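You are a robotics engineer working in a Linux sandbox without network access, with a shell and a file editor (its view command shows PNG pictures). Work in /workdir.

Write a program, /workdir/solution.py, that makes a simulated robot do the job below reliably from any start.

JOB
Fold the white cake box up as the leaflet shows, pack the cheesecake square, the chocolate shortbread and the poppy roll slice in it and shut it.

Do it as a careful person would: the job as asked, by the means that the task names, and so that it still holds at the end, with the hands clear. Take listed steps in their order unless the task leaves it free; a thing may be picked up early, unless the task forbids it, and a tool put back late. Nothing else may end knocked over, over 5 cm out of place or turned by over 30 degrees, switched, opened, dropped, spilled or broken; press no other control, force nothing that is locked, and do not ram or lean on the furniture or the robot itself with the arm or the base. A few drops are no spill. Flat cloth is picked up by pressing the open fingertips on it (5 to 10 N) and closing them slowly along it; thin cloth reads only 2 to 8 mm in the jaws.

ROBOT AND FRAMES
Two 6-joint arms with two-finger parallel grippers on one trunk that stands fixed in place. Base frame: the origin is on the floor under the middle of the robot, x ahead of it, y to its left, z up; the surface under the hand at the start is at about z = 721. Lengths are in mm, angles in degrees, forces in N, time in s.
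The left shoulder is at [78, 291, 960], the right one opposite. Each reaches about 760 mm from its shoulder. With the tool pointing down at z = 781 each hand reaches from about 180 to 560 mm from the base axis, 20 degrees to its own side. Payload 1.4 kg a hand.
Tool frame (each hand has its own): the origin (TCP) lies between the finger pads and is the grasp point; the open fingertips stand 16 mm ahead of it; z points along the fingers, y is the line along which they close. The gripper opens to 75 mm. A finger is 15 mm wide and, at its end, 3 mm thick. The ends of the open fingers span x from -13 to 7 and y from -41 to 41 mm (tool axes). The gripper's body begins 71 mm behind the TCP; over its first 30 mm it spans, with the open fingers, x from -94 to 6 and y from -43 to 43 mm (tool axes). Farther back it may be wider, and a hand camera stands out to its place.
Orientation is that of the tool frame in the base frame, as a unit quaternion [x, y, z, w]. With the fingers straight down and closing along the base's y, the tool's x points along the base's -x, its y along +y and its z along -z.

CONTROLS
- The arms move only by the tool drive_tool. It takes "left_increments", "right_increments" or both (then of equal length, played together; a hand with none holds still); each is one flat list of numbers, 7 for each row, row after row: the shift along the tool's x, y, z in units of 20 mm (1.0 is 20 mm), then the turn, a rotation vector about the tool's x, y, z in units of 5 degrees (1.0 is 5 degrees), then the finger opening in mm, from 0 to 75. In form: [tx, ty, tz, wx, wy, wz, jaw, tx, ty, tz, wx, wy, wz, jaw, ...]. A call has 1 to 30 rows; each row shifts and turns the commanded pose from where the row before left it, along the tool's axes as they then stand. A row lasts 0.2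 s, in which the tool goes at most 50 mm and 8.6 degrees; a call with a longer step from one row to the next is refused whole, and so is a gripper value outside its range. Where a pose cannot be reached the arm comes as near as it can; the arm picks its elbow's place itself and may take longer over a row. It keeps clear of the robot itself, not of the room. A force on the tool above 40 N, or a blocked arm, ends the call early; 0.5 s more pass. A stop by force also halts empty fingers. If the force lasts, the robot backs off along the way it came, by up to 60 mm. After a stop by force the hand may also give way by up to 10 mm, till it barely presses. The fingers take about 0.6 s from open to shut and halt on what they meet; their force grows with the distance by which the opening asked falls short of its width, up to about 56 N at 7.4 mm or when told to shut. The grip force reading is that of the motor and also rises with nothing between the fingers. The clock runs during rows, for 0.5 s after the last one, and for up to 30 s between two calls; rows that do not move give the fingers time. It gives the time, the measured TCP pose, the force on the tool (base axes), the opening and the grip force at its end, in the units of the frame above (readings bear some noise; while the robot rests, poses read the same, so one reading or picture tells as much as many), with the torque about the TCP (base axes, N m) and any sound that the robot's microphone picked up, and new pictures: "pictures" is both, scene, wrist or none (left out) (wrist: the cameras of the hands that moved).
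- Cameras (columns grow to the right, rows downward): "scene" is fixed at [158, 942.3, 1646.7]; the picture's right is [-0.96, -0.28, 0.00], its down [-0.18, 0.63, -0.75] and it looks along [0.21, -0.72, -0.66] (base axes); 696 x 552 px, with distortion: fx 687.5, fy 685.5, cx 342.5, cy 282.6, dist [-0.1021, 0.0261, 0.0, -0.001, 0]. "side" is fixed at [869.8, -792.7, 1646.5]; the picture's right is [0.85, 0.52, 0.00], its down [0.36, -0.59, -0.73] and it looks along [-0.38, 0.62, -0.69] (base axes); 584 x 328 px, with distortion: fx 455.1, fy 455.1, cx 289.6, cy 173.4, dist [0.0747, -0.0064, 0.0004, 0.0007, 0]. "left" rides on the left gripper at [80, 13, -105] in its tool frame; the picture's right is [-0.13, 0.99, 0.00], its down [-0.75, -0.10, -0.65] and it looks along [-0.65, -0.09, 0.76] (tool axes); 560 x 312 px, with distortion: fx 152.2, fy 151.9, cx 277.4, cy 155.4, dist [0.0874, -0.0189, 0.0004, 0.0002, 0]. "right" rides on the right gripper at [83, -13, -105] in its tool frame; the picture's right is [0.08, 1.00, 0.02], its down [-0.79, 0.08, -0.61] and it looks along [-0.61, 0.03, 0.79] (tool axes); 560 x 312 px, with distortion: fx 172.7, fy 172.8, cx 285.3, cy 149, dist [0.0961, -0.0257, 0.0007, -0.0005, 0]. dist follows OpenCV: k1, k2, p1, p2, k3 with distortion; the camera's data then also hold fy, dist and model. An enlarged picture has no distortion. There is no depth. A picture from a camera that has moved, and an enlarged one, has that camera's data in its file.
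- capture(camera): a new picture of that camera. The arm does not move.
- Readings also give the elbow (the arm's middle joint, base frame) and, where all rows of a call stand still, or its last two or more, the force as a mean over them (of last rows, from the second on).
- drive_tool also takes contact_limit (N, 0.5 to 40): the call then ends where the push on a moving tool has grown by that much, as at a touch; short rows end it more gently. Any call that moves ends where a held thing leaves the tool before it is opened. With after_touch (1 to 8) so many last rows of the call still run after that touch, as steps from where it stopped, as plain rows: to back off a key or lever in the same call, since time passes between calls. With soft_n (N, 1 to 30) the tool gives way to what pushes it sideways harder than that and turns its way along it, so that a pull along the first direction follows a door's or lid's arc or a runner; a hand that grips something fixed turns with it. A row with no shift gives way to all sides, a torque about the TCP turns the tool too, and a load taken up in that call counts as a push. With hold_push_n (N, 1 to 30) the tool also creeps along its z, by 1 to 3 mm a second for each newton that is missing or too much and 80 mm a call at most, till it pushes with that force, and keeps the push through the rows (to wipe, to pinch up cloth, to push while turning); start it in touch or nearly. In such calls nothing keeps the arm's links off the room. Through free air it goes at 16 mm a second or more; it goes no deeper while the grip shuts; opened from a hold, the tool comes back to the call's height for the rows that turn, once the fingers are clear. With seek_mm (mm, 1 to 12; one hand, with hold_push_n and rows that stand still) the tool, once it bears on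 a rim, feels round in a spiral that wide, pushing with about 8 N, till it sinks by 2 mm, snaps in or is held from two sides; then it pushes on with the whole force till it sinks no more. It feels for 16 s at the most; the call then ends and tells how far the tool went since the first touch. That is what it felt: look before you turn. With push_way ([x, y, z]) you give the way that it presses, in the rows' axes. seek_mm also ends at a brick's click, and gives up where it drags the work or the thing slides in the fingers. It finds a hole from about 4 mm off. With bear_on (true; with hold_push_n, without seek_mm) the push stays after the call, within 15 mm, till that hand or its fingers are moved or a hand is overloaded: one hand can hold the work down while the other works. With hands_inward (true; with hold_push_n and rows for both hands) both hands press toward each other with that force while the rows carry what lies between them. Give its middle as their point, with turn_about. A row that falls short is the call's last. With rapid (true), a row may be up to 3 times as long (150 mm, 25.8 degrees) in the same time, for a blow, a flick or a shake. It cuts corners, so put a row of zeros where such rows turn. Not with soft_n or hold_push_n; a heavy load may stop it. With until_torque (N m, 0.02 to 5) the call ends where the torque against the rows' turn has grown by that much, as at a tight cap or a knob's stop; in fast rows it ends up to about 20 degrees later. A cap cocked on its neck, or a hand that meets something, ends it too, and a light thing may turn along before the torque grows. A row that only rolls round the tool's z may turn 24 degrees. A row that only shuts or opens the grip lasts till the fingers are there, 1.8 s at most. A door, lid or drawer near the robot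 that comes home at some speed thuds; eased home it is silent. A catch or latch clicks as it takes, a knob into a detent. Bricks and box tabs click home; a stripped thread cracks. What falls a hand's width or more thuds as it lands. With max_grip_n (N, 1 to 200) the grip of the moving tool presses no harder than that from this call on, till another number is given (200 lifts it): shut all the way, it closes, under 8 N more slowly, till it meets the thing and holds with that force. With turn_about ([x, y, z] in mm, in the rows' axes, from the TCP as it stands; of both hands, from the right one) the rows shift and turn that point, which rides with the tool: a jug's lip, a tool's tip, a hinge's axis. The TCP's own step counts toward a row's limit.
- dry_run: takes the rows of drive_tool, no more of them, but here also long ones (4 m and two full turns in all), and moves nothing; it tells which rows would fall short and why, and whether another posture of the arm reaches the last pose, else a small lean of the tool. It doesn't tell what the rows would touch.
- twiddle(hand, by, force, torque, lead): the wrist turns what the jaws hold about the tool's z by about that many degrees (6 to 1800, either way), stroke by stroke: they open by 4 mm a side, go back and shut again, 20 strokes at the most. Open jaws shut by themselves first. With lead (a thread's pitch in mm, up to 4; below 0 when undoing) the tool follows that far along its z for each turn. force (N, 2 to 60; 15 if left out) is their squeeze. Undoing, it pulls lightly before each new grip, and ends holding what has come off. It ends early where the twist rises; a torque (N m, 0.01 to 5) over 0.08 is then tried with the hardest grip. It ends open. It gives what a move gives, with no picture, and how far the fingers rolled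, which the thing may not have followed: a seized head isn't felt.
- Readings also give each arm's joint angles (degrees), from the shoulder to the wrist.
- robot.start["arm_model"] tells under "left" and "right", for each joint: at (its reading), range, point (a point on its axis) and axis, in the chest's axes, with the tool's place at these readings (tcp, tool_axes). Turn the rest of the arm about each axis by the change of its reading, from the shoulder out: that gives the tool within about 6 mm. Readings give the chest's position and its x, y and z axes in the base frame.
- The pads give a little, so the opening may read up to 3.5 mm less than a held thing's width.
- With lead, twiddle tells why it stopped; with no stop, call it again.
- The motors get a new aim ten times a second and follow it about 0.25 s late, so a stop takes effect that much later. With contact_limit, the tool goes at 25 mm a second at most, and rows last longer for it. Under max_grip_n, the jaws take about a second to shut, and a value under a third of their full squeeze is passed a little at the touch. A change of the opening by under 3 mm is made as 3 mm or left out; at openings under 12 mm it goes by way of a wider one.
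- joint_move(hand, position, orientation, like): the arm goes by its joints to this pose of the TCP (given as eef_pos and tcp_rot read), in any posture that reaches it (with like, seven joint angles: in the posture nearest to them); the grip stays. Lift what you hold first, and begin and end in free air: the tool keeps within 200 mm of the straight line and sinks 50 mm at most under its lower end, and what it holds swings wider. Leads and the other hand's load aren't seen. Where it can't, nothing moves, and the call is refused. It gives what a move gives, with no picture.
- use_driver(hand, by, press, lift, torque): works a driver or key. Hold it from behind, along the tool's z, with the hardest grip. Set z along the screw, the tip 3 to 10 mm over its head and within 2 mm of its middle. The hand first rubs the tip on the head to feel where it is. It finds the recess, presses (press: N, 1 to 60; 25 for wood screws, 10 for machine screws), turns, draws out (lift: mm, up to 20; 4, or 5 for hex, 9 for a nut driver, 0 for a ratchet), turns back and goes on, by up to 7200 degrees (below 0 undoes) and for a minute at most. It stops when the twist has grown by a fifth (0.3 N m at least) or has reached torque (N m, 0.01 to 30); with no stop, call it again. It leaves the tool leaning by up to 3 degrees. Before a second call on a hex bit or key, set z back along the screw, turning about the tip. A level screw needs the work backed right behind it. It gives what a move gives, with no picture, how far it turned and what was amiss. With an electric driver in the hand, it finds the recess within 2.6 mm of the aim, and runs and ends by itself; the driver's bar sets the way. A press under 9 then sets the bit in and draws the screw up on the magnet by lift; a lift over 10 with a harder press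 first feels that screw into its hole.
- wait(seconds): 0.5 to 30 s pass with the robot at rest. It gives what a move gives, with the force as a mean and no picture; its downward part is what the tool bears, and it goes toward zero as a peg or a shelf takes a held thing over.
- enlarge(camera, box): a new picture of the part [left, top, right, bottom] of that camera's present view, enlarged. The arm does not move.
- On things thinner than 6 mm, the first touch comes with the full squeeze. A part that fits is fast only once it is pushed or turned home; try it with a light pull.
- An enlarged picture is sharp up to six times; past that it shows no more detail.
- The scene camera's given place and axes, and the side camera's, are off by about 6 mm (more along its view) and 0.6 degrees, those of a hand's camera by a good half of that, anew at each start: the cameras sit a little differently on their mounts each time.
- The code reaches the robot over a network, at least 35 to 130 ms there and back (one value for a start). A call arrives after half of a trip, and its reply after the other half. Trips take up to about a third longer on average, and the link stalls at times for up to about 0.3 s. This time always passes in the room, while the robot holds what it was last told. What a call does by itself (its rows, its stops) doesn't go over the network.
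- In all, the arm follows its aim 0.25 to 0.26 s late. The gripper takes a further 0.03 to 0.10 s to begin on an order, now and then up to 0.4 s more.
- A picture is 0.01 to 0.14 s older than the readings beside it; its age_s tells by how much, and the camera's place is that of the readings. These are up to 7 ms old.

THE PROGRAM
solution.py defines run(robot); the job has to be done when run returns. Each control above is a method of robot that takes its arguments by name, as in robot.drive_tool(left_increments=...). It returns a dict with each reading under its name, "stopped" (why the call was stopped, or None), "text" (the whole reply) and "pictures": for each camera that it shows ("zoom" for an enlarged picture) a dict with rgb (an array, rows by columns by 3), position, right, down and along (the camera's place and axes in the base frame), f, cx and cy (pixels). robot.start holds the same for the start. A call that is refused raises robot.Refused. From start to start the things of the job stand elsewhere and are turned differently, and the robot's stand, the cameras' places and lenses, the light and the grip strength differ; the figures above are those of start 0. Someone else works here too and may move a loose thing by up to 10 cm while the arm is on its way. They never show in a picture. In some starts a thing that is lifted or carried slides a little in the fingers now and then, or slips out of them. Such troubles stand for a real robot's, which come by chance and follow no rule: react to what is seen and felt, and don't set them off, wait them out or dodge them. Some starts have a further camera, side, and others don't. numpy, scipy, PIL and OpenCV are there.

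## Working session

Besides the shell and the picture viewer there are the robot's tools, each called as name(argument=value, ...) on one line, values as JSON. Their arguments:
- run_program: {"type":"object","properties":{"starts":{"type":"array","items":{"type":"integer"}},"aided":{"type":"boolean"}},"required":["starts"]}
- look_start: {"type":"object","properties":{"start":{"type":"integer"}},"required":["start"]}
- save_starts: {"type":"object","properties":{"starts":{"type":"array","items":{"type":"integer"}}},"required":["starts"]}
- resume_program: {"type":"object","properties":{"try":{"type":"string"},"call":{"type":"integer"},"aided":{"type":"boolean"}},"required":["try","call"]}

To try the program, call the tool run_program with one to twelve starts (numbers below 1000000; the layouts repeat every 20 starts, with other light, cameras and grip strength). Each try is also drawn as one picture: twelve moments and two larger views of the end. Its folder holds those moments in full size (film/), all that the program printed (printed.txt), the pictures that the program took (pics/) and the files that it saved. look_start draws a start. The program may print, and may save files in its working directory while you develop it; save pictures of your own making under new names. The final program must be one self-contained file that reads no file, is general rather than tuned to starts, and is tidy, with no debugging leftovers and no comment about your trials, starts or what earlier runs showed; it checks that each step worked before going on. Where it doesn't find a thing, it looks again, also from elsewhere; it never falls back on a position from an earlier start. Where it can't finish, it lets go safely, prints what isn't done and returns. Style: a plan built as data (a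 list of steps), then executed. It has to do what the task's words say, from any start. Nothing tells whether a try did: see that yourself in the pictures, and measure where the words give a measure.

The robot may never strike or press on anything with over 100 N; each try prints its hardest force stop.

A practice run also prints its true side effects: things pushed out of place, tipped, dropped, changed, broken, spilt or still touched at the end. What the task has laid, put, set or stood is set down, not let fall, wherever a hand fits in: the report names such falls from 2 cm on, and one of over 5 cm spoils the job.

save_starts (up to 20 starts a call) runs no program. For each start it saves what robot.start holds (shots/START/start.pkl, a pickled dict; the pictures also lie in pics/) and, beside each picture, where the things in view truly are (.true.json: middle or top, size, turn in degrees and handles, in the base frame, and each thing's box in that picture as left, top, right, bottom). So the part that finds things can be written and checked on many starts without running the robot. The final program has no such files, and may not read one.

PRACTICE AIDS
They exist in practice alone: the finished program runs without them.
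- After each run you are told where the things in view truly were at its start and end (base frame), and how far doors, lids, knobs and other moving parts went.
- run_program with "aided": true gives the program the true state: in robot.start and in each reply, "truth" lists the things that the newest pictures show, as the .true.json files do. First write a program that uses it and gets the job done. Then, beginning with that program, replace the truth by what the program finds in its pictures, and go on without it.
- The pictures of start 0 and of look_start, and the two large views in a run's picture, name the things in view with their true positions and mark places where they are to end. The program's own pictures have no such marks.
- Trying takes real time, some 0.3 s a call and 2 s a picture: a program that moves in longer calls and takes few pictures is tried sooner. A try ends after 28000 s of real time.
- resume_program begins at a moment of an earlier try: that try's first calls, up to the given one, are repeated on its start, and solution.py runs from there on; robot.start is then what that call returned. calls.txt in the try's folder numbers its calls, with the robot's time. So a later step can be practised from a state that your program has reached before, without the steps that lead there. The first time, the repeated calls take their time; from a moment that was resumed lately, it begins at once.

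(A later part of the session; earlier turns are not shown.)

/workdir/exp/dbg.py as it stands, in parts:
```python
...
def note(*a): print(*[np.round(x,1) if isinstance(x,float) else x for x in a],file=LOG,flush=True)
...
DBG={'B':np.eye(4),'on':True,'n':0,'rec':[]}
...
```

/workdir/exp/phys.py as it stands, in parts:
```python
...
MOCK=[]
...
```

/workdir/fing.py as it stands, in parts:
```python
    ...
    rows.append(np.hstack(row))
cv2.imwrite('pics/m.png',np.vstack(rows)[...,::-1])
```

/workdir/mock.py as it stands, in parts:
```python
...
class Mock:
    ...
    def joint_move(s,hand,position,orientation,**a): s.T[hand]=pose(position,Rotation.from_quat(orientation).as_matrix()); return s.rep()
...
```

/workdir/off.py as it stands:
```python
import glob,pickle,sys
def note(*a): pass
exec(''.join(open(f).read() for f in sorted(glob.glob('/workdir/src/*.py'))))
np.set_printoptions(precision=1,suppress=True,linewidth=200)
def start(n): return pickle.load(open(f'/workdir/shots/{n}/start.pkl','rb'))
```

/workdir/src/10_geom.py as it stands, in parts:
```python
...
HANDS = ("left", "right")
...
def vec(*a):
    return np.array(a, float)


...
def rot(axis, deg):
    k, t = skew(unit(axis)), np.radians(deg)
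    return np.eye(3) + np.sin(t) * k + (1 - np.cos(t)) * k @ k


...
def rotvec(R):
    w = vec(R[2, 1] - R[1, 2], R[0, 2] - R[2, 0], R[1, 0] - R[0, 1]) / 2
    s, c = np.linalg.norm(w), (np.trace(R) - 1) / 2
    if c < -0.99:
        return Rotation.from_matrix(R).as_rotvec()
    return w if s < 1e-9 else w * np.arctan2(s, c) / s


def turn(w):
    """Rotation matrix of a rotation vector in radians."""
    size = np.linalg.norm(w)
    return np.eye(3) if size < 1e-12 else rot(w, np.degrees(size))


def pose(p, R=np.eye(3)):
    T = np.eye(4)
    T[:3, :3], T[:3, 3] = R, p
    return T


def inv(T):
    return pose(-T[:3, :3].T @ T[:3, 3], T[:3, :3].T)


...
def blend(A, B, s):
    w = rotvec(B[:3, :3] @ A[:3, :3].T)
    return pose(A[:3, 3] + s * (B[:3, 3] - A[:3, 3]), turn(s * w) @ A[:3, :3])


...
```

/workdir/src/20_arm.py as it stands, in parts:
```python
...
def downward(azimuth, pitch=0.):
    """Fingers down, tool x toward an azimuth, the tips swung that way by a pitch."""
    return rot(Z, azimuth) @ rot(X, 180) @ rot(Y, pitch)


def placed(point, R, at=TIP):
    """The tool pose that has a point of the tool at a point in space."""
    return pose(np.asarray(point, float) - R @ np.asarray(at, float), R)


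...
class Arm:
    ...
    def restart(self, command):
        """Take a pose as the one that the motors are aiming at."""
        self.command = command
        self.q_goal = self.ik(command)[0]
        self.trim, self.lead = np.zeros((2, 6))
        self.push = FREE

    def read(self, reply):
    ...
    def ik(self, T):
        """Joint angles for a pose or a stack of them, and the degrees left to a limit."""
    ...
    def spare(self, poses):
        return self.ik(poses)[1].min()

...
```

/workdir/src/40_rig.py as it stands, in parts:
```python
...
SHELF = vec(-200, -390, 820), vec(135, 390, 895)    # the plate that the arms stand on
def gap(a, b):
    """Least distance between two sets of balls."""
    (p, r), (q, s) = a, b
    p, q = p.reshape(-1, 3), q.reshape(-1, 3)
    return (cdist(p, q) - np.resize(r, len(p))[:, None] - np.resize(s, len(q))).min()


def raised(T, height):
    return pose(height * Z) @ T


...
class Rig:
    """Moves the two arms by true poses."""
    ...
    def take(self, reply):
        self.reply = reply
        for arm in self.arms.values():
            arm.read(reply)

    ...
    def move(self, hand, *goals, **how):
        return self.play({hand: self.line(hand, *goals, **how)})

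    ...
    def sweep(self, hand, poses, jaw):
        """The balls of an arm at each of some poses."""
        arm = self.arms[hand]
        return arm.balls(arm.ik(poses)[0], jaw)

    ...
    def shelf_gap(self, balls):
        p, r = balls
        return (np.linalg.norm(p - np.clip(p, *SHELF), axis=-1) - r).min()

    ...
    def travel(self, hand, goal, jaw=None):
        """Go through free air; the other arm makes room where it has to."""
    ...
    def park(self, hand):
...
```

run_program(starts=[12], aided=true)

```text
start 12: the program ran to its end; ended at 401 s after 234 calls; force stops 0; side effects: none; picture: runs/023_start12/film.png
truly, at the start (base frame, mm): white cake box middle [369.0, 17.0, 722.0], turned 175.0 degrees; cheesecake square middle [599.0, 23.0, 734.0], turned -178.0 degrees; white cake box inside top [369.0, 16.0, 723.0], turned 175.0 degrees; chocolate shortbread middle [590.0, 114.0, 732.0], turned -84.0 degrees; poppy roll slice middle [575.0, -102.0, 732.0], turned -52.0 degrees; white cake box front wall middle [379.0, 132.0, 722.0], turned to -0.0 degrees (shut 90.0, open 0.0); white cake box wall top middle [381.0, 161.0, 722.0], turned to -0.0 degrees (shut 90.0, open 0.0); white cake box lid middle [350.0, -210.0, 722.0], turned to 0.0 degrees (shut 90.0, open 0.0); white cake box inner wall middle [384.0, 188.0, 722.0], turned to -0.0 degrees (shut 90.0, open 0.0); white cake box back wall middle [359.0, -98.0, 722.0], turned to -0.0 degrees (shut 90.0, open 0.0); white cake box right front ear middle [268.0, 142.0, 722.0], turned to -0.0 degrees (shut 90.0, open 0.0); white cake box left lid wing middle [452.0, -222.0, 722.0], turned to 0.0 degrees (shut 90.0, open 0.0); white cake box right lid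 wing middle [247.0, -205.0, 722.0], turned to 0.0 degrees (shut 90.0, open 0.0); white cake box left front ear middle [490.0, 124.0, 722.0], turned to -0.0 degrees (shut 90.0, open 0.0); white cake box left back ear middle [471.0, -107.0, 722.0], turned to 0.0 degrees (shut 90.0, open 0.0); white cake box right back ear middle [248.0, -88.0, 722.0], turned to 0.0 degrees (shut 90.0, open 0.0)
truly, at the end (base frame, mm): white cake box middle [344.0, 101.0, 722.0], turned 177.0 degrees; cheesecake square middle [599.0, 23.0, 734.0], turned -178.0 degrees; white cake box inside top [344.0, 99.0, 723.0], turned 177.0 degrees; chocolate shortbread middle [590.0, 114.0, 732.0], turned -84.0 degrees; poppy roll slice middle [575.0, -102.0, 732.0], turned -52.0 degrees; white cake box back wall middle [339.0, -15.0, 722.0], turned to -0.0 degrees (shut 90.0, open 0.0); white cake box left back ear middle [433.0, -18.0, 746.0], turned to -0.1 degrees (shut 90.0, open 0.0); white cake box lid middle [334.0, -127.0, 722.0], turned to -0.0 degrees (shut 90.0, open 0.0); white cake box right back ear middle [228.0, -9.0, 722.0], turned to 0.6 degrees (shut 90.0, open 0.0); white cake box wall top middle [351.0, 245.0, 722.0], turned to -0.0 degrees (shut 90.0, open 0.0); white cake box inner wall middle [352.0, 273.0, 722.0], turned to -0.0 degrees (shut 90.0, open 0.0); white cake box front wall middle [350.0, 216.0, 722.0], turned to 0.0 degrees (shut 90.0, open 0.0); white cake box left side middle [438.0, 97.0, 746.0], turned to 72.5 degrees (shut 90.0, open 0.0); white cake box left front ear middle [443.0, 213.0, 746.0], turned to 0.0 degrees (shut 90.0, open 0.0); white cake box left lid wing middle [437.0, -135.0, 722.0], turned to 0.0 degrees (shut 90.0, open 0.0);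 white cake box right lid wing middle [231.0, -126.0, 722.0], turned to 0.0 degrees (shut 90.0, open 0.0)
truly, parts that move: white cake box front wall turns from 90 (shut) to 0 (open) degrees: -0 at the start, -0 to 0.1 on the way, 0 at the end; white cake box wall top turns from 90 (shut) to 0 (open) degrees: -0 at the start, -0 to -0 on the way, -0 at the end; white cake box lid turns from 90 (shut) to 0 (open) degrees: 0 at the start, 0 to 0.1 on the way, -0 at the end; white cake box inner wall turns from 90 (shut) to 0 (open) degrees: -0 at the start, -0 to -0 on the way, -0 at the end; white cake box back wall turns from 90 (shut) to 0 (open) degrees: -0 at the start, -0 to 0.6 on the way, -0 at the end; white cake box right front ear turns from 90 (shut) to 0 (open) degrees: -0 at the start, -0 to 0.1 on the way, 0.1 at the end; white cake box left lid wing turns from 90 (shut) to 0 (open) degrees: 0 at the start, 0 to 0 on the way, 0 at the end; white cake box right lid wing turns from 90 (shut) to 0 (open) degrees: 0 at the start, 0 to 0 on the way, 0 at the end
```

```bash
cd /workdir && cut -c1-170 $(./last)/log.txt
```

```text
look #2 box[369,17,722]y-5t0 
choose 15.0 left (-50, 60, 0)
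  #3 r[-77 -365 189] e[0 0 0] w75.0  
  #4 l[-3 -53 77] e[-0 2 1] w75.0  
  #5 l[-2 -55 0] e[1 -0 1] w75.0  
  #6 l[-2 -56 1] e[1 -0 -0] w74.8  
  #7 l[-35 40 2] e[-1 -5 1] w75.0 box[354,92,722]y-5t0  
  #8 l[-34 42 2] e[-0 -3 1] w75.0 box[354,93,722]y-5t0  
  #9 l[-37 45 72] e[-3 -0 -3] w75.0  
look #10 box[354,93,722]y-5t0 
choose 15.0 left (-50, 60, 0)
  #11 l[-0 -53 75] e[3 3 -1] w75.0  
  #12 l[-1 -55 1] e[2 -0 2] w75.0  
  #13 l[-1 -56 1] e[2 -0 1] w74.8  
  #14 l[-13 -33 2] e[-1 -4 1] w75.0 box[347,110,722]y-5t0  
  #15 l[-14 -32 2] e[-2 -3 1] w75.0 box[347,111,722]y-5t0  
  #16 l[-14 -31 73] e[-2 -2 -3] w75.0  
look #17 box[347,111,722]y-5t0 
choose 25.0 left (-60, -1, 20)
look #30 box[345,110,722]y-5t0 sF=9 
choose 25.0 left (-60, -1, 20)
look #42 box[344,111,722]y-4t0 sF=22 
choose 25.0 left (-60, -1, 20)
look #54 box[341,111,722]y-4t0 sF=29 
choose 25.0 left (-50, -1, 20)
look #63 box[345,99,722]y-2t0 sF=73 beN=1 
choose 25.0 left (60, -1, 20)
  #66 l[-111 67 59] e[-0 1 42] w72.6  {'left hand out of reach, approached as far as the arm can': "row 1 (row 1: the arm would meet the robot's body; short by 5.0 mm and
look #76 box[345,101,722]y-3t0 beN=1 sF=72 
choose 25.0 left (60, -1, 20)
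  #78 l[-110 64 72] e[1 -2 54] w74.6  {'left hand out of reach, approached as far as the arm can': "row 3 (row 3: the arm would meet the robot's body; short by 11.0 mm an
look #88 box[345,101,722]y-3t0 beN=1 sF=72 
choose 25.0 left (60, -1, 20)
look #100 box[345,101,722]y-3t0 beN=1 sF=72 
choose 25.0 left (60, -1, 20)
look #112 box[345,101,722]y-3t0 beN=1 sF=72 
choose 25.0 left (60, -1, 20)
look #124 box[345,101,722]y-3t0 beN=1 sF=72 
choose 25.0 left (60, -1, 20)
  #126 l[-111 63 84] e[0 -3 67] w74.6  {'left hand out of reach, approached as far as the arm can': "row 3 (row 3: the arm would meet the robot's body; short by 13.0 mm a
  #127 l[-111 63 83] e[-0 -2 80] w74.6  {'left hand out of reach, approached as far as the arm can': "row 1 (row 1: the arm would meet the robot's body; short by 3.0 mm a
look #136 box[345,101,722]y-3t0 beN=1 sF=72 
choose 20.5 left (50, -1, 9)
  #140 l[-35 50 130] e[0 -6 62] w0.0 g39  {'left hand out of reach, approached as far as the arm can': 'row 9 (row 9: joint 4 at its end (1 is at the shoulder); short by 
look #145 box[345,101,722]y-3t0 beN=1 sF=72 
pair 25.0 [('left', (2, -1, 0)), ('right', ((0, -115), 140, 0))]
  #146 l[-115 232 255] e[-17 -2 66] w45.3  
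  #147 r[-1 -114 76] e[-1 1 -0] w49.9  
  #148 r[-1 -114 -1] e[-1 1 0] w49.9  
  #149 r[-3 -115 -2] e[-3 1 -2] w49.7  
  #150 l[85 125 168] e[-10 1 84] w50.4  
  #151 l[87 131 115] e[-8 -4 85] w50.4  
  #152 l[80 131 110] e[-6 1 80] w0.0 g40  
  #153 l[47 59 107] e[-5 -3 77] w0.0 g40  
  #155 l[39 90 110] e[-5 -1 80] w0.0 g40  
  #156 l[39 90 110] e[-5 -1 80] w29.9  
  #157 l[47 89 161] e[-9 -1 77] w29.9  
  #158 r[-3 -115 -1] e[-3 0 -2] w49.9  
  #159 r[-2 -114 73] e[-2 1 -3] w49.9  
look #160 box[345,101,722]y-3t0 beN=1 sF=72 
pair 25.0 [('left', (2, -1, 40)), ('right', ((0, -115), 260, -45))]
  #161 r[-0 -111 78] e[-1 0 -2] w49.9  
  #162 r[-0 -111 3] e[-1 -1 0] w49.9  
  #163 r[0 -110 5] e[-0 1 -0] w49.9 box[344,101,722]y-3t0  
  #164 l[-118 131 122] e[-6 -2 67] w49.9  
  #165 l[-121 124 68] e[-2 -1 67] w49.9  
  #166 l[-62 117 100] e[-3 -2 70] w0.0 g40  
  #167 l[-57 59 104] e[-5 -3 74] w0.0 g39  
  #169 l[-49 89 103] e[-4 -2 73] w0.0 g39  
  #170 l[-49 90 102] e[-5 -2 72] w29.9  
  #171 l[-41 90 157] e[-8 -3 73] w29.9  
  #172 r[-1 -110 5] e[-1 1 0] w49.9  
  #173 r[-2 -111 79] e[-3 0 -0] w49.9  
look #174 box[344,101,722]y-3t0 beN=1 sF=72 
choose 25.0 left (0, 1, 9)
  #175 l[-11 168 147] e[-5 -2 78] w72.6  
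  #176 l[-10 168 93] e[-4 -2 77] w72.6  
  #177 l[-10 168 79] e[-5 -2 77] w72.6  
  #178 l[-12 144 77] e[-6 -14 75] w72.6  
  #179 l[-15 136 73] e[-3 -7 73] w72.6  
  #180 l[-1 146 51] e[11 3 51] w72.6  
  #181 l[-2 146 49] e[9 2 49] w66.7  
  #182 l[4 146 56] e[6 0 50] w63.8  
  #183 l[6 134 57] e[8 -9 46] w63.8  
  #184 l[9 125 56] e[11 -16 40] w63.8  
  #185 l[12 117 53] e[14 -21 33] w63.8  
  #187 l[-7 150 77] e[-5 0 73] w74.8  
  #188 l[-10 151 144] e[-8 1 75] w74.8  
look #189 box[344,101,722]y-3t0 beN=1 sF=72 
choose 25.0 left (0, 1, 9)
look #204 box[344,101,722]y-3t0 beN=1 sF=72 
choose 25.0 left (0, 1, 9)
look #219 box[344,101,722]y-3t0 beN=1 sF=72 
choose 25.0 left (0, 1, 9)
look #234 box[344,101,722]y-3t0 beN=1 sF=72 
```

```bash
cd /workdir && grep -n "out of reach" $(./last)/log.txt | cut -c1-700 | head -3; sed -n 64,68p $(./last)/calls.txt | cut -c1-250; ls $(./last) $(./last)/film | head -40
```

```text
28:  #66 l[-111 67 59] e[-0 1 42] w72.6  {'left hand out of reach, approached as far as the arm can': "row 1 (row 1: the arm would meet the robot's body; short by 5.0 mm and 0.0 degrees)"}
31:  #78 l[-110 64 72] e[1 -2 54] w74.6  {'left hand out of reach, approached as far as the arm can': "row 3 (row 3: the arm would meet the robot's body; short by 11.0 mm and 0.0 degrees)"}
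40:  #126 l[-111 63 84] e[0 -3 67] w74.6  {'left hand out of reach, approached as far as the arm can': "row 3 (row 3: the arm would meet the robot's body; short by 13.0 mm and 0.0 degrees)"}
64 117.3 s drive_tool
65 119.1 s drive_tool
66 120.0 s drive_tool
67 121.1 s drive_tool
68 122.7 s drive_tool
/workdir/runs/023_start12/:
calls.txt
film
film.png
log.txt
pics
printed.txt
rec.pkl
solution.py

/workdir/runs/023_start12//film:
00_0s.png
01_20s.png
02_38s.png
03_61s.png
04_84s.png
05_117s.png
06_138s.png
07_173s.png
08_215s.png
09_270s.png
10_328s.png
11_401s.png
```

View /workdir/runs/023_start12/film.png

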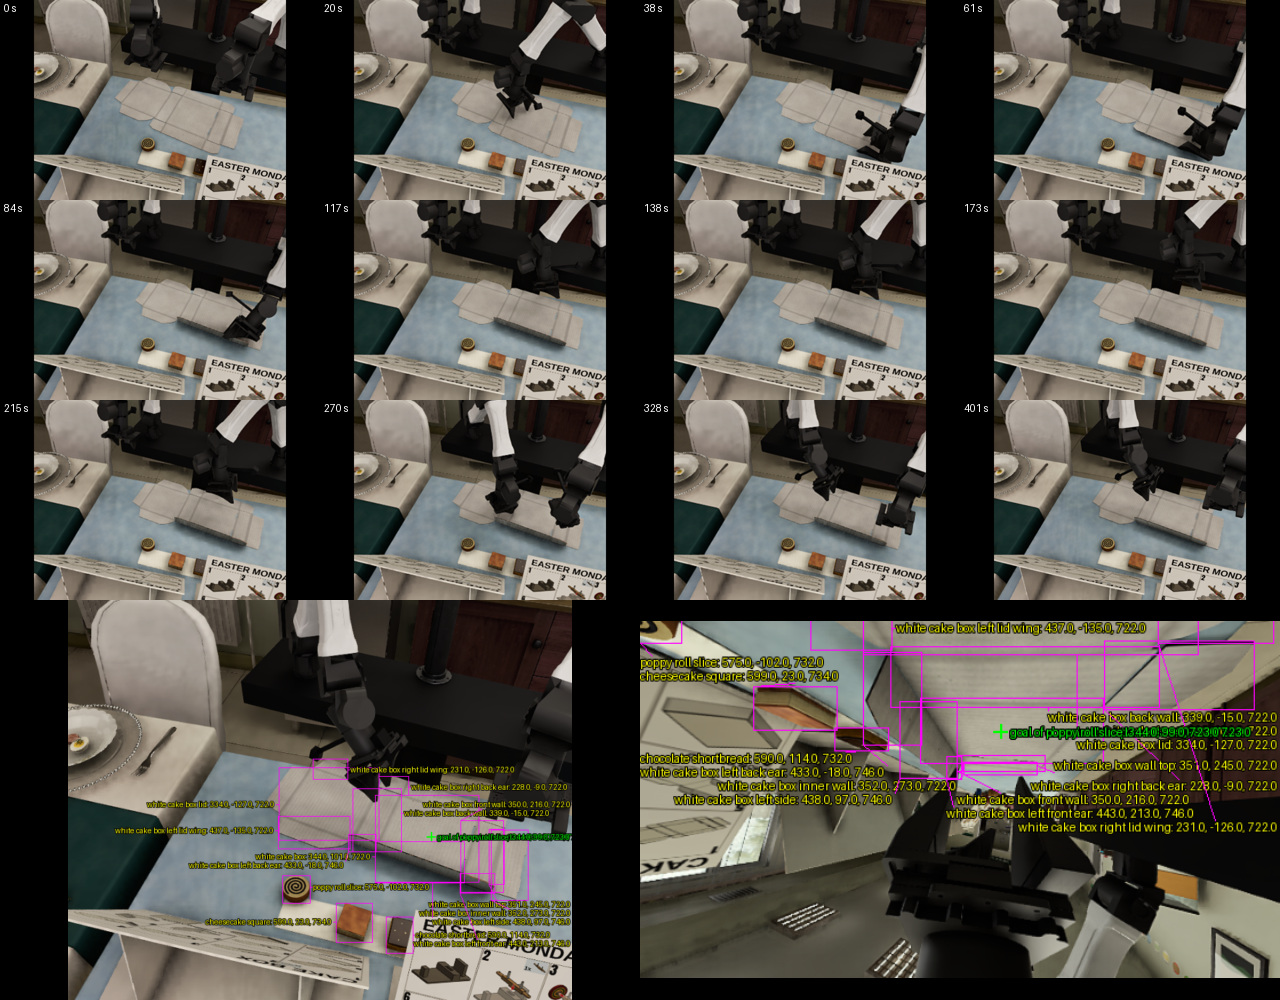

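```bash
cd /workdir && cat > exp/p1.py <<'E'
def rows_of(A,poses,jaw):
    out=[]
    for B in poses:
        s=inv(A)@B; out+=[*s[:3,3]/20,*np.degrees(rotvec(s[:3,:3]))/5,jaw]; A=B
    return [float(x) for x in out]
def body(robot,rig,eyes,F):
    rng=np.random.default_rng(1); D=[]
    rig.park('right'); rig.park('left')
    n=0
    while n<160:
        h=HANDS[n%2]; arm=rig.arms[h]
        R=turn(np.radians(rng.normal(size=3)*[20,20,0]))@downward(rng.uniform(0,360))
        p=vec(330,arm.side*rng.uniform(-80,480),721+rng.uniform(0,130))
        P=[placed(p-X*8*k,R) for k in range(26)]
        sp=arm.ik(P)[1]
        if sp[:16].min()<4: continue
        P=P[:np.argmax(np.r_[sp,-1]<4)]
        if rig.shelf_gap(rig.sweep(h,P[-1:],50))>15: continue
        pre=[blend(arm.command,raised(P[0],40),s) for s in (.33,.66,1)]
        if arm.spare(pre)<4: continue
        n+=1; jaw=float(rng.choice([0,75]))
        if MOCK: continue
        try: r=robot.dry_run(**{h+'_increments':rows_of(arm.command,pre+P,jaw)}); D.append(('shelf',h,pre+P,jaw,r['text']))
        except robot.Refused as e: note(e)
    n=0
    while n<160:
        P={}; c=vec(rng.uniform(280,450),rng.uniform(-100,100),760); d=rot(Z,rng.uniform(-50,50))@Y
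        for h in HANDS:
            arm=rig.arms[h]
            R=turn(np.radians(rng.normal(size=3)*[20,20,0]))@downward(rng.uniform(0,360)); dz=rng.uniform(0,60)*Z
            P[h]=[placed(c+dz+arm.side*d*(160-5*k),R) for k in range(27)]
            P[h]=[blend(arm.command,P[h][0],s) for s in (.3,.6,.9)]+P[h]
        if min(rig.arms[h].spare(P[h]) for h in HANDS)<4: continue
        if min(rig.shelf_gap(rig.sweep(h,P[h],50)) for h in HANDS)<40: continue
        g=[gap(*(rig.sweep(h,P[h][i:i+1],50) for h in HANDS)) for i in range(30)]
        if min(g[:5])<60 or min(g)>0: continue
        n+=1; jaw=float(rng.choice([0,75]))
        if MOCK: continue
        try: r=robot.dry_run(**{h+'_increments':rows_of(rig.arms[h].command,P[h],jaw) for h in HANDS}); D.append(('arms',None,P,jaw,r['text']))
        except robot.Refused as e: note(e)
    pickle.dump(D,open('probe.pkl','wb'))
    if MOCK: return
    note(r.keys())
    # resync test
    DBG['on']=True
    arm=rig.arms['left']
    rig.travel('left',placed([330,200,800],downward(180)))
    note('cmd',arm.command[:3,3],'read',arm.reading[:3,3])
    T=raised(arm.reading,5); rig.take(robot.joint_move(hand='left',position=[float(x) for x in T[:3,3]],orientation=[float(x) for x in Rotation.from_matrix(T[:3,:3]).as_quat()])); arm.restart(T)
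    note('cmd',arm.command[:3,3],'read',arm.reading[:3,3]); note(rig.reply['text'])
    for p in ([330,200,830],[330,200,790],[360,200,790],[330,200,790]): rig.move('left',placed(p,downward(180)))
E
./mk p1; timeout 300 python3 mock.py
```

```text
calls 4 sim 6 cpu 5
```

run_program(starts=[12], aided=true)

```text
start 12: the program ran to its end; ended at 35 s after 330 calls; force stops 0; side effects: none; picture: runs/024_start12/film.png
truly, at the start (base frame, mm): white cake box middle [369.0, 17.0, 722.0], turned 175.0 degrees; cheesecake square middle [599.0, 23.0, 734.0], turned -178.0 degrees; white cake box inside top [369.0, 16.0, 723.0], turned 175.0 degrees; chocolate shortbread middle [590.0, 114.0, 732.0], turned -84.0 degrees; poppy roll slice middle [575.0, -102.0, 732.0], turned -52.0 degrees; white cake box front wall middle [379.0, 132.0, 722.0], turned to -0.0 degrees (shut 90.0, open 0.0); white cake box wall top middle [381.0, 161.0, 722.0], turned to -0.0 degrees (shut 90.0, open 0.0); white cake box lid middle [350.0, -210.0, 722.0], turned to 0.0 degrees (shut 90.0, open 0.0); white cake box inner wall middle [384.0, 188.0, 722.0], turned to -0.0 degrees (shut 90.0, open 0.0); white cake box back wall middle [359.0, -98.0, 722.0], turned to -0.0 degrees (shut 90.0, open 0.0); white cake box right front ear middle [268.0, 142.0, 722.0], turned to -0.0 degrees (shut 90.0, open 0.0); white cake box left lid wing middle [452.0, -222.0, 722.0], turned to 0.0 degrees (shut 90.0, open 0.0); white cake box right lid wing middle [247.0, -205.0, 722.0], turned to 0.0 degrees (shut 90.0, open 0.0); white cake box left front ear middle [490.0, 124.0, 722.0], turned to -0.0 degrees (shut 90.0, open 0.0); white cake box left back ear middle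 [471.0, -107.0, 722.0], turned to 0.0 degrees (shut 90.0, open 0.0); white cake box right back ear middle [248.0, -88.0, 722.0], turned to 0.0 degrees (shut 90.0, open 0.0)
truly, at the end (base frame, mm): white cake box middle [369.0, 17.0, 722.0], turned 175.0 degrees; cheesecake square middle [599.0, 23.0, 734.0], turned -178.0 degrees; white cake box inside top [369.0, 16.0, 723.0], turned 175.0 degrees; chocolate shortbread middle [590.0, 114.0, 732.0], turned -84.0 degrees; poppy roll slice middle [575.0, -102.0, 732.0], turned -52.0 degrees; white cake box inner wall middle [384.0, 188.0, 722.0], turned to -0.0 degrees (shut 90.0, open 0.0); white cake box wall top middle [381.0, 161.0, 722.0], turned to -0.0 degrees (shut 90.0, open 0.0); white cake box front wall middle [379.0, 132.0, 722.0], turned to -0.0 degrees (shut 90.0, open 0.0); white cake box right front ear middle [268.0, 142.0, 722.0], turned to -0.0 degrees (shut 90.0, open 0.0); white cake box left front ear middle [490.0, 124.0, 722.0], turned to -0.0 degrees (shut 90.0, open 0.0); white cake box right side middle [257.0, 26.0, 722.0], turned to 0.0 degrees (shut 90.0, open 0.0); white cake box lid flap middle [341.0, -317.0, 722.0], turned to 0.0 degrees (shut 90.0, open 0.0); white cake box right lid wing middle [247.0, -205.0, 722.0], turned to 0.0 degrees (shut 90.0, open 0.0); white cake box lid middle [350.0, -210.0, 722.0], turned to 0.0 degrees (shut 90.0, open 0.0); white cake box left side middle [481.0, 7.0, 722.0], turned to -0.0 degrees (shut 90.0, open 0.0); white cake box left lid wing middle [452.0, -222.0, 722.0], turned to 0.0 degrees (shut 90.0, open 0.0)
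truly, parts that move: white cake box front wall turns from 90 (shut) to 0 (open) degrees: -0 at the start, -0 to -0 on the way, -0 at the end; white cake box wall top turns from 90 (shut) to 0 (open) degrees: -0 at the start, -0 to -0 on the way, -0 at the end; white cake box lid turns from 90 (shut) to 0 (open) degrees: 0 at the start, 0 to 0 on the way, 0 at the end; white cake box inner wall turns from 90 (shut) to 0 (open) degrees: -0 at the start, -0 to -0 on the way, -0 at the end; white cake box back wall turns from 90 (shut) to 0 (open) degrees: -0 at the start, -0 to -0 on the way, -0 at the end; white cake box right front ear turns from 90 (shut) to 0 (open) degrees: -0 at the start, -0 to -0 on the way, -0 at the end; white cake box left lid wing turns from 90 (shut) to 0 (open) degrees: 0 at the start, 0 to 0 on the way, 0 at the end; white cake box right lid wing turns from 90 (shut) to 0 (open) degrees: 0 at the start, 0 to 0 on the way, 0 at the end
```

```bash
cd /workdir && cut -c1-200 $(./last)/log.txt | grep -v "^right_\|^chest"; python3 - <<'E'
import pickle
D=pickle.load(open('/workdir/runs/024_start12/probe.pkl','rb'))
for i in (0,1,170,171): print(D[i][0],D[i][4][:700],'\n')
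E
```

```text
look #2 box[369,17,722]y-5t0 
  #3 r[-77 -365 189] e[-0 -0 -0] w75.0  
  #4 l[-137 313 188] e[-0 1 -1] w75.0  
dict_keys(['stopped', 'text', 'right hand would fall short', 'truth', 'pictures'])
  #325 l[-57 181 77] e[-2 2 -1] w75.0  
cmd [333.5 197.5 813. ] read [329.4 200.1 813.9]
cmd [329.4 200.1 818.9] read [327.2 201.1 815. ]
time: 30.9
left_eef_pos: [327.2, 201.1, 815.0]
left_tcp_rot: [-0.007, 1.0, 0.008, -0.003]
left_ft_force: [-0.6, 0.0, -2.5]
left_ft_torque: [0.01, -0.04, 0.02]
left_width: 75.0
left_grasp_force: 0.0
left_joint angles: [17.9, 23.3, 0.0, 116.3, 41.1, 90.8, 18.7]
left_elbow: [178.0, 261.9, 1201.9]
  #327 l[-54 179 106] e[1 1 -2] w75.0  
  #328 l[-55 179 70] e[0 0 2] w75.0  
  #329 l[-24 180 69] e[1 -2 1] w75.0  
  #330 l[-54 180 67] e[1 1 -1] w75.0  
shelf left hand would fall short: row 22, 23, 24, 25, 26, 27, 28, 29 (row 22: the arm would meet the robot's body; short by 6.0 mm and 0.0 degrees; no clear posture reaches the last pose from here) 

shelf right hand would fall short: row 18, 19, 20, 21, 22, 23, 24, 25, 26, 27, 28, 29 (row 18: the arm would meet the robot's body; short by 7.0 mm and 0.0 degrees; no clear posture reaches the last pose from here) 

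arms every row is in reach 

arms every row is in reach 
```

```bash
cd /workdir && cat > t.py <<'E'
exec(open('off.py').read())
import re,collections
class R: start=start(12)
rig=Rig(R); D=pickle.load(open('/workdir/runs/024_start12/probe.pkl','rb'))
print(collections.Counter(re.sub(r'[\d.]+','',(re.findall(r'\(row \d+: ([^;]*)',d[4]) or ['ok'])[0])+d[0] for d in D))
out=[];oa=[];ok=[]
for k,h,P,jaw,t in D:
    m=re.search(r'\(row (\d+): ([^;]*); short by ([\d.]+)',t)
    if k=='shelf':
        if not m: continue
        i=int(m[1])-1; T=pose(X*float(m[3]))@P[i]
        if i<4 or 'body' not in m[2]: continue
        p,r=rig.sweep(h,[T],jaw); g=np.linalg.norm(p-np.clip(p,*SHELF),axis=-1)[0]-r; j=g.argmin()
        out.append((j,g[j],*p[0,j]))
    else:
        g=[gap(*(rig.sweep(h,P[h][i:i+1],jaw) for h in HANDS)) for i in range(30)]
        if not m: ok.append(min(g)); continue
        i=min(int(x) for x in re.findall(r'\(row (\d+):',t))-1
        (p,r),(q,s)=[rig.sweep(h,P[h][i:i+1],jaw) for h in HANDS]; G=cdist(p[0],q[0])-r[:,None]-s
        oa.append((g[i],*np.unravel_index(G.argmin(),G.shape)))
out=np.array(out)
for j in sorted(set(out[:,0])):
    o=out[out[:,0]==j]; print(int(j),len(o),np.percentile(o[:,1],[0,50,100]))
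print(len(ok),np.percentile(ok,[0,10,50,90]))
oa=np.array(oa); print(len(oa),np.percentile(oa[:,0],[0,10,50,90,100])); print(oa[np.argsort(-oa[:,0])[:15]].T)
E
python3 t.py
```

```text
Counter({"the arm would meet the robot's bodyshelf": 160, 'okarms': 117, 'the arm would meet the other armarms': 43})
0 6 [27.9 28.9 57.7]
5 4 [19.8 33.5 41.1]
6 1 [49.1 49.1 49.1]
7 3 [22.8 39.2 41.3]
8 8 [ 4.9 29.9 39.9]
11 1 [33. 33. 33.]
13 6 [14.3 30.6 40.4]
15 4 [ 5.4 10.2 33.5]
16 10 [ 9.9 39.6 63.1]
18 6 [28.6 41.  55. ]
19 3 [18.  52.8 60.4]
21 1 [33.1 33.1 33.1]
22 7 [27.  40.1 42.9]
24 12 [-14.5  32.9  60.1]
27 9 [ 2.8 11.2 30.9]
29 9 [-11.4  12.2  39.9]
30 69 [-28.    6.2  41.9]
37 1 [-4.3 -4.3 -4.3]
117 [-74.8 -59.8 -32.6 -14. ]
43 [-44.2 -24.4  -4.3   9.6  22.4]
[[22.4 22.  19.4 13.8  9.7  9.2  9.1  9.   6.1  5.3  5.   3.7  3.2  2.6  0.9]
 [37.  15.  31.  31.  22.  31.  31.  31.  31.  22.  31.  31.  31.  22.  31. ]
 [31.  31.  22.  31.   5.  27.  31.  31.  31.  24.  31.  15.  31.  31.  31. ]]
```

```bash
cd /workdir && cat >> t.py <<'E'
from scipy.optimize import least_squares
B=[];Y0=[]
for k,h,P,jaw,t in D:
    m=re.search(r'\(row (\d+): ([^;]*); short by ([\d.]+)',t)
    if k=='shelf' and m and int(m[1])>4:
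        T=pose(X*float(m[3]))@P[int(m[1])-1]; p,r=rig.sweep(h,[T],jaw); B.append(p[0]*[1,rig.arms[h].side,1]); Y0.append(float(m[3]))
B=np.array(B); print(np.percentile(Y0,[0,10,50,90,100]))
import matplotlib; matplotlib.use('Agg'); import matplotlib.pyplot as plt
fig,ax=plt.subplots(1,2,figsize=(14,6))
use=np.r_[0:25,28:32]
for nm,u in (('all',np.arange(32)),):
    j=u[(B[:,u,0]-r[u]).argmin(1)]; Q=B[np.arange(len(B)),j]; x=Q[:,0]-r[j]
    for a,c in zip(ax,(1,2)):
        a.scatter(Q[:,c],x,c=j,cmap='tab20',s=1)
        for q,xx,jj in zip(Q,x,j): a.text(q[c],xx,str(jj),fontsize=8)
plt.tight_layout();plt.savefig('pics/m.png',dpi=80)
E
python3 t.py | tail -1
```

```text
[ 3.  4.  8. 10. 12.]Traceback (most recent call last):
  File "/workdir/t.py", line 33, in <module>
    import matplotlib; matplotlib.use('Agg'); import matplotlib.pyplot as plt
    ^^^^^^^^^^^^^^^^^
ModuleNotFoundError: No module named 'matplotlib'
```

View /workdir/pics/m.png

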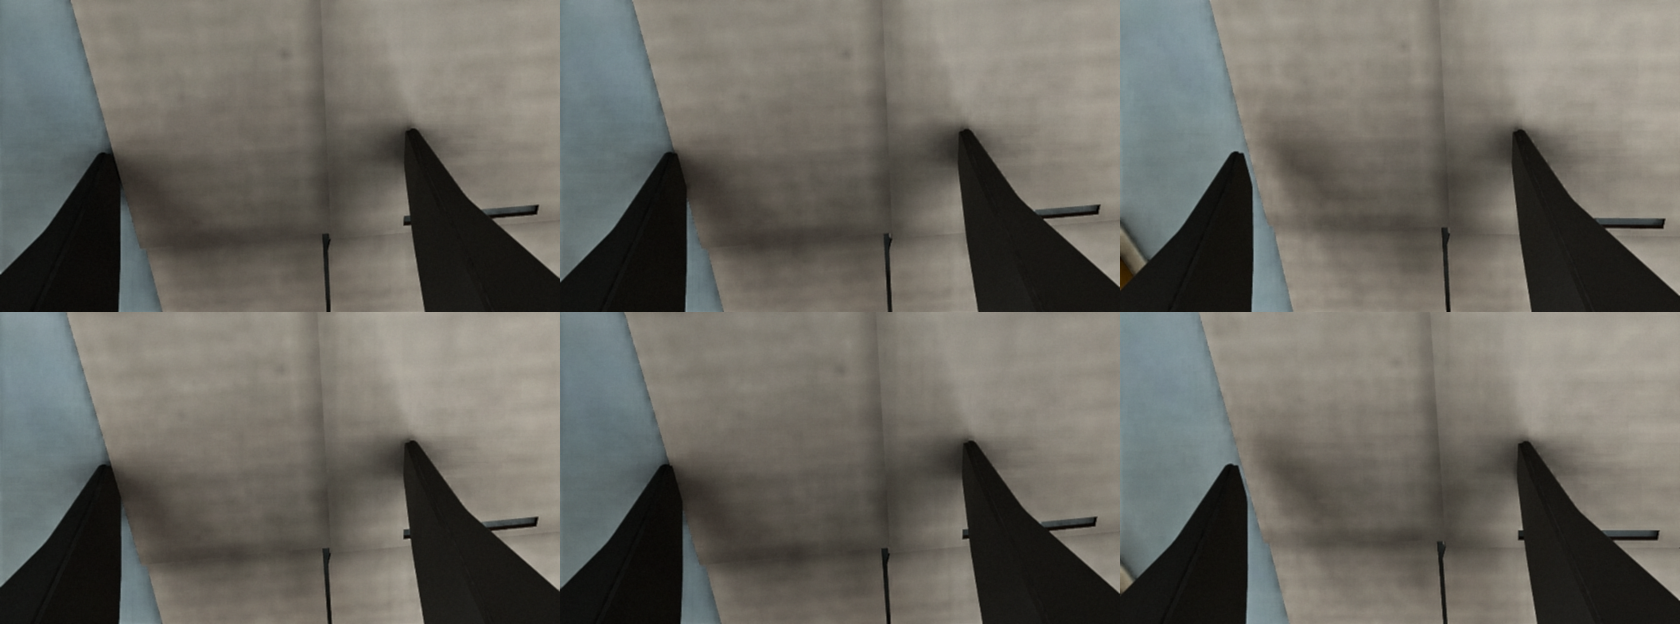

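```bash
cd /workdir && sed -i '/^import matplotlib/,$d' t.py && cat >> t.py <<'E'
def sd(p,lo,hi):
    d=np.maximum(lo-p,p-hi); return np.linalg.norm(np.maximum(d,0),axis=-1)+np.minimum(d.max(-1),0)
grp=np.r_[[0]*16,[1]*9,2,2,2,3,3,3,4,[5]*6,[6]*4]
def G(x):
    return sd(B,vec(-200,-999,x[1]),vec(x[0],x[3],x[2]))-r-np.r_[x[4:10],-100][grp]
for z0 in (600,780,830):
    s=least_squares(lambda x:G(x).min(1),[150,z0,900,390,10,10,10,-20,10,10],loss='soft_l1',f_scale=4)
    e=G(s.x).min(1); print(s.x,np.percentile(e,[0,5,25,50,75,95,100]),np.bincount(grp[G(s.x).argmin(1)]))
j=G(s.x).argmin(1)
for i in np.argsort(-e)[:10]: print(j[i],round(e[i]),B[i,j[i]])
E
python3 t.py | tail -13
```

```text
[  212.6   774.6   919.8   480.8   -46.    -40.2  -152.4   -67.5  -140.6 -1126.3] [-24.2 -11.7  -4.6  -0.2   4.9  15.5  34.4] [50 86  0 24]
[  221.1   778.1   924.4   590.2   -53.9   -47.9   -75.    -75.    -59.8 -1229.3] [-31.6 -12.5  -4.7  -0.3   5.3  15.   36.8] [51 82  4 23]
[  324.2   641.6  1033.    574.4  -158.3  -152.4  -179.5  -179.9  -295.2 -1196.4] [-15.4 -11.1  -4.6  -0.2   4.6  18.1  33.4] [52 83  1 24]
16 33 [200.3 181.  933. ]
0 27 [199.7 236.5 840.8]
13 25 [204.4 -22.  909.2]
5 24 [203.7 431.7 902. ]
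17 23 [210.1  67.3 922.4]
19 20 [210.7 125.9 917.8]
16 18 [178.8 459.4 844.3]
13 18 [198.2 -63.  900.9]
4 18 [193.9 387.3 891.6]
30 16 [188.5  65.1 817.4]
```

View /workdir/pics/layouts.png

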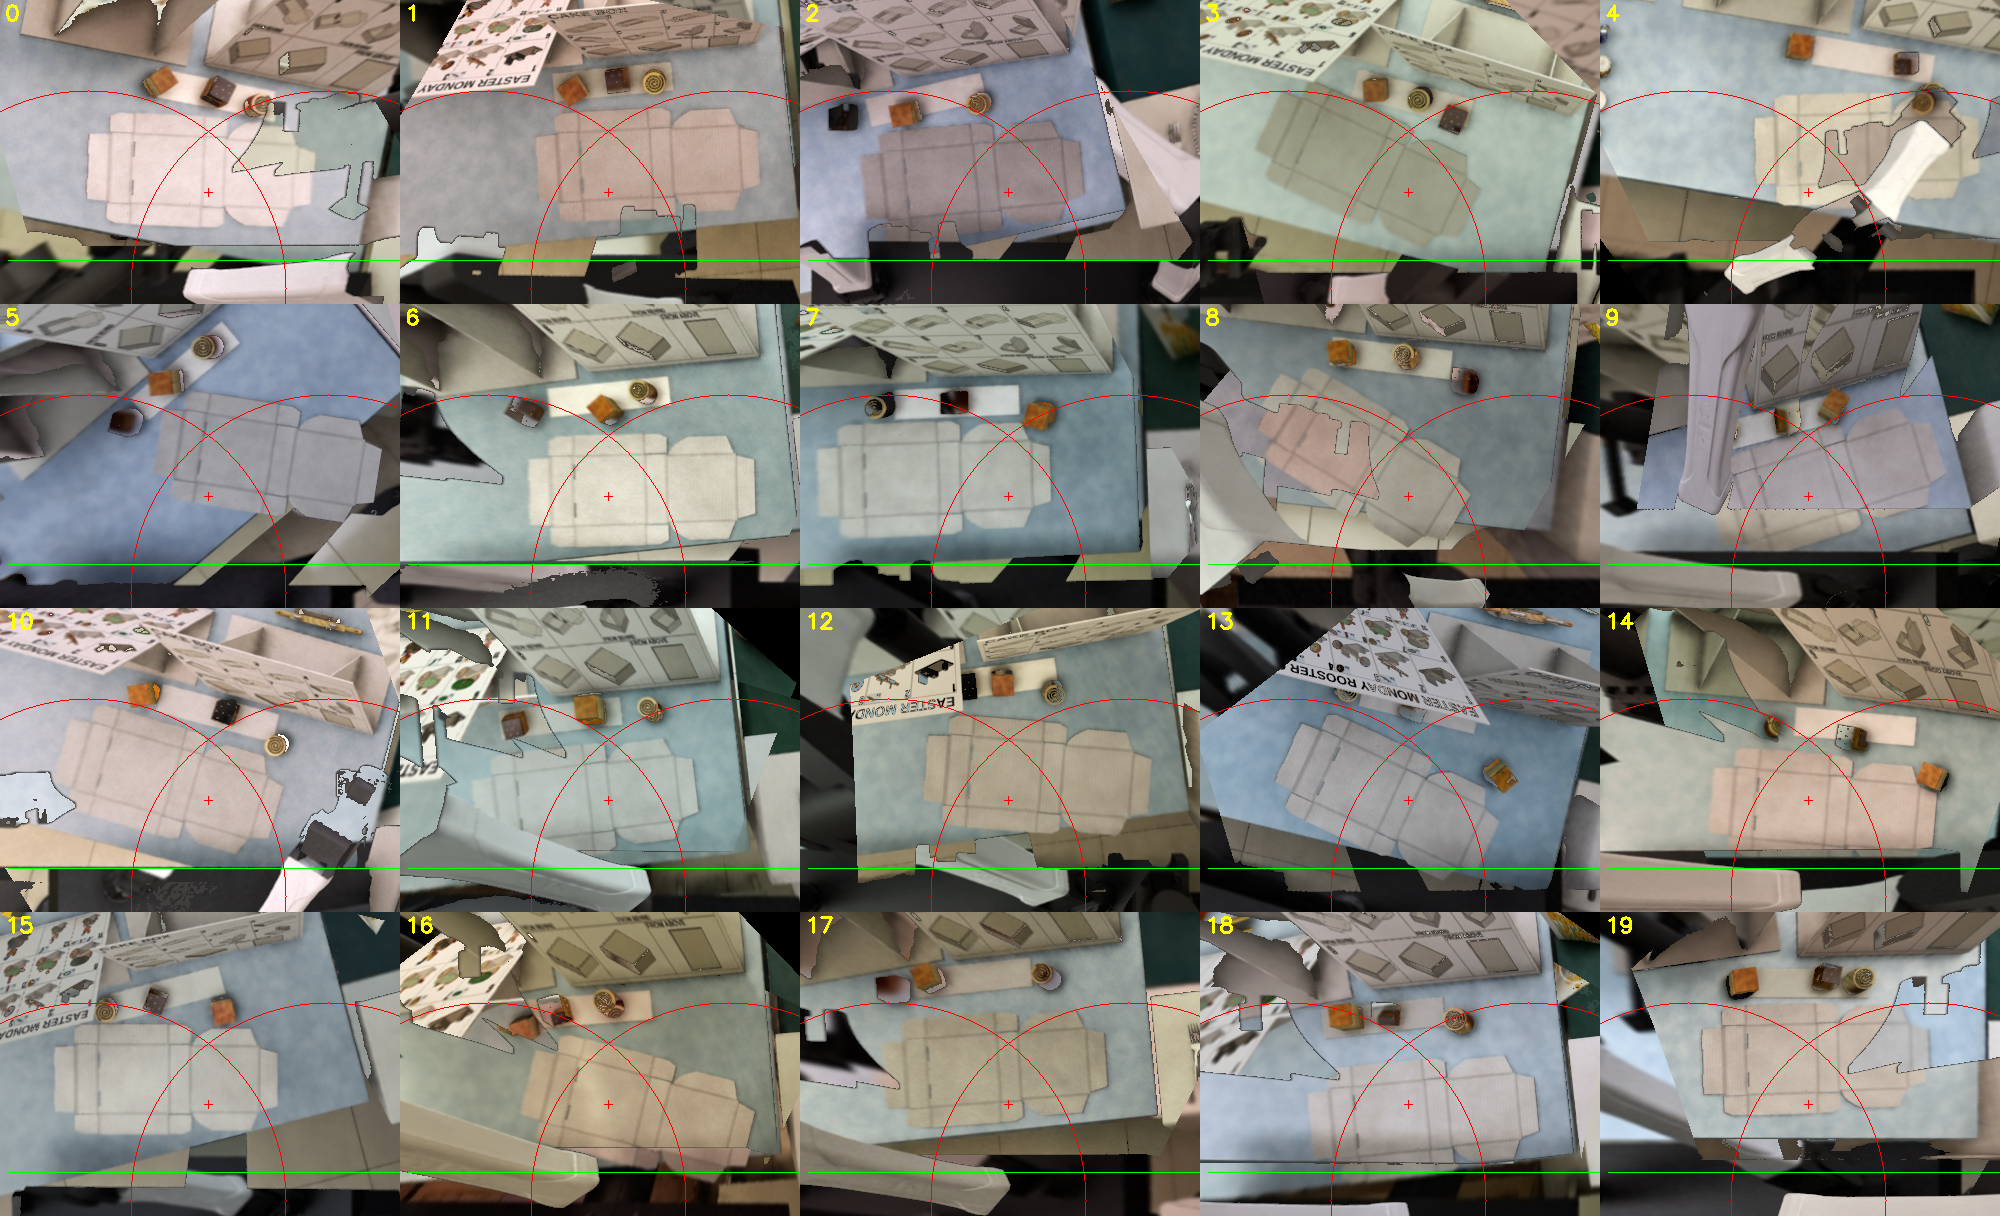

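```bash
cd /workdir && cat topmap.py
```

```text
exec(open('exp/lib0.py').read()+open('exp/vis0.py').read())
import json
s=0.4; tiles=[]
for st in range(20):
    S=pickle.load(open(f'shots/{st}/start.pkl','rb'))
    import glob
    z=[t for f in glob.glob(f'shots/{st}/pics/*true.json') for t in json.load(open(f))['things'] if t['name']=='white cake box'][0]['centre'][2]
    W,H=int(1000*s),int(760*s)
    px,py=np.meshgrid(np.arange(W),np.arange(H)); Xw=np.c_[(780-py/s).ravel(),(520-px/s).ravel(),np.full(W*H,z)]
    out=np.zeros((H,W,3),np.float32)
    for c in ('right','left','side','scene'):
        V=View(S['pictures'][c]); p,ok=V.project(Xw); I=V.sample(p.reshape(H,W,2)); m=ok.reshape(H,W)&((I.mean(2)>60)|(out.sum(2)==0))
        if c in('side','scene'): out[m]=I[m]
    out=out.astype(np.uint8).copy(); P=lambda x,y:(int((520-y)*s),int((780-x)*s))
    for y in (300,-300): cv2.circle(out,P(60,y),int(495*s),(255,0,0),1)
    cv2.line(out,P(130,500),P(130,-500),(0,255,0),1); cv2.drawMarker(out,P(300,0),(255,0,0),0,8)
    cv2.putText(out,str(st),(5,20),0,.7,(255,255,0),2); tiles.append(out)
cv2.imwrite('pics/layouts.png',np.vstack([np.hstack(tiles[i:i+5]) for i in range(0,20,5)])[...,::-1])
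```

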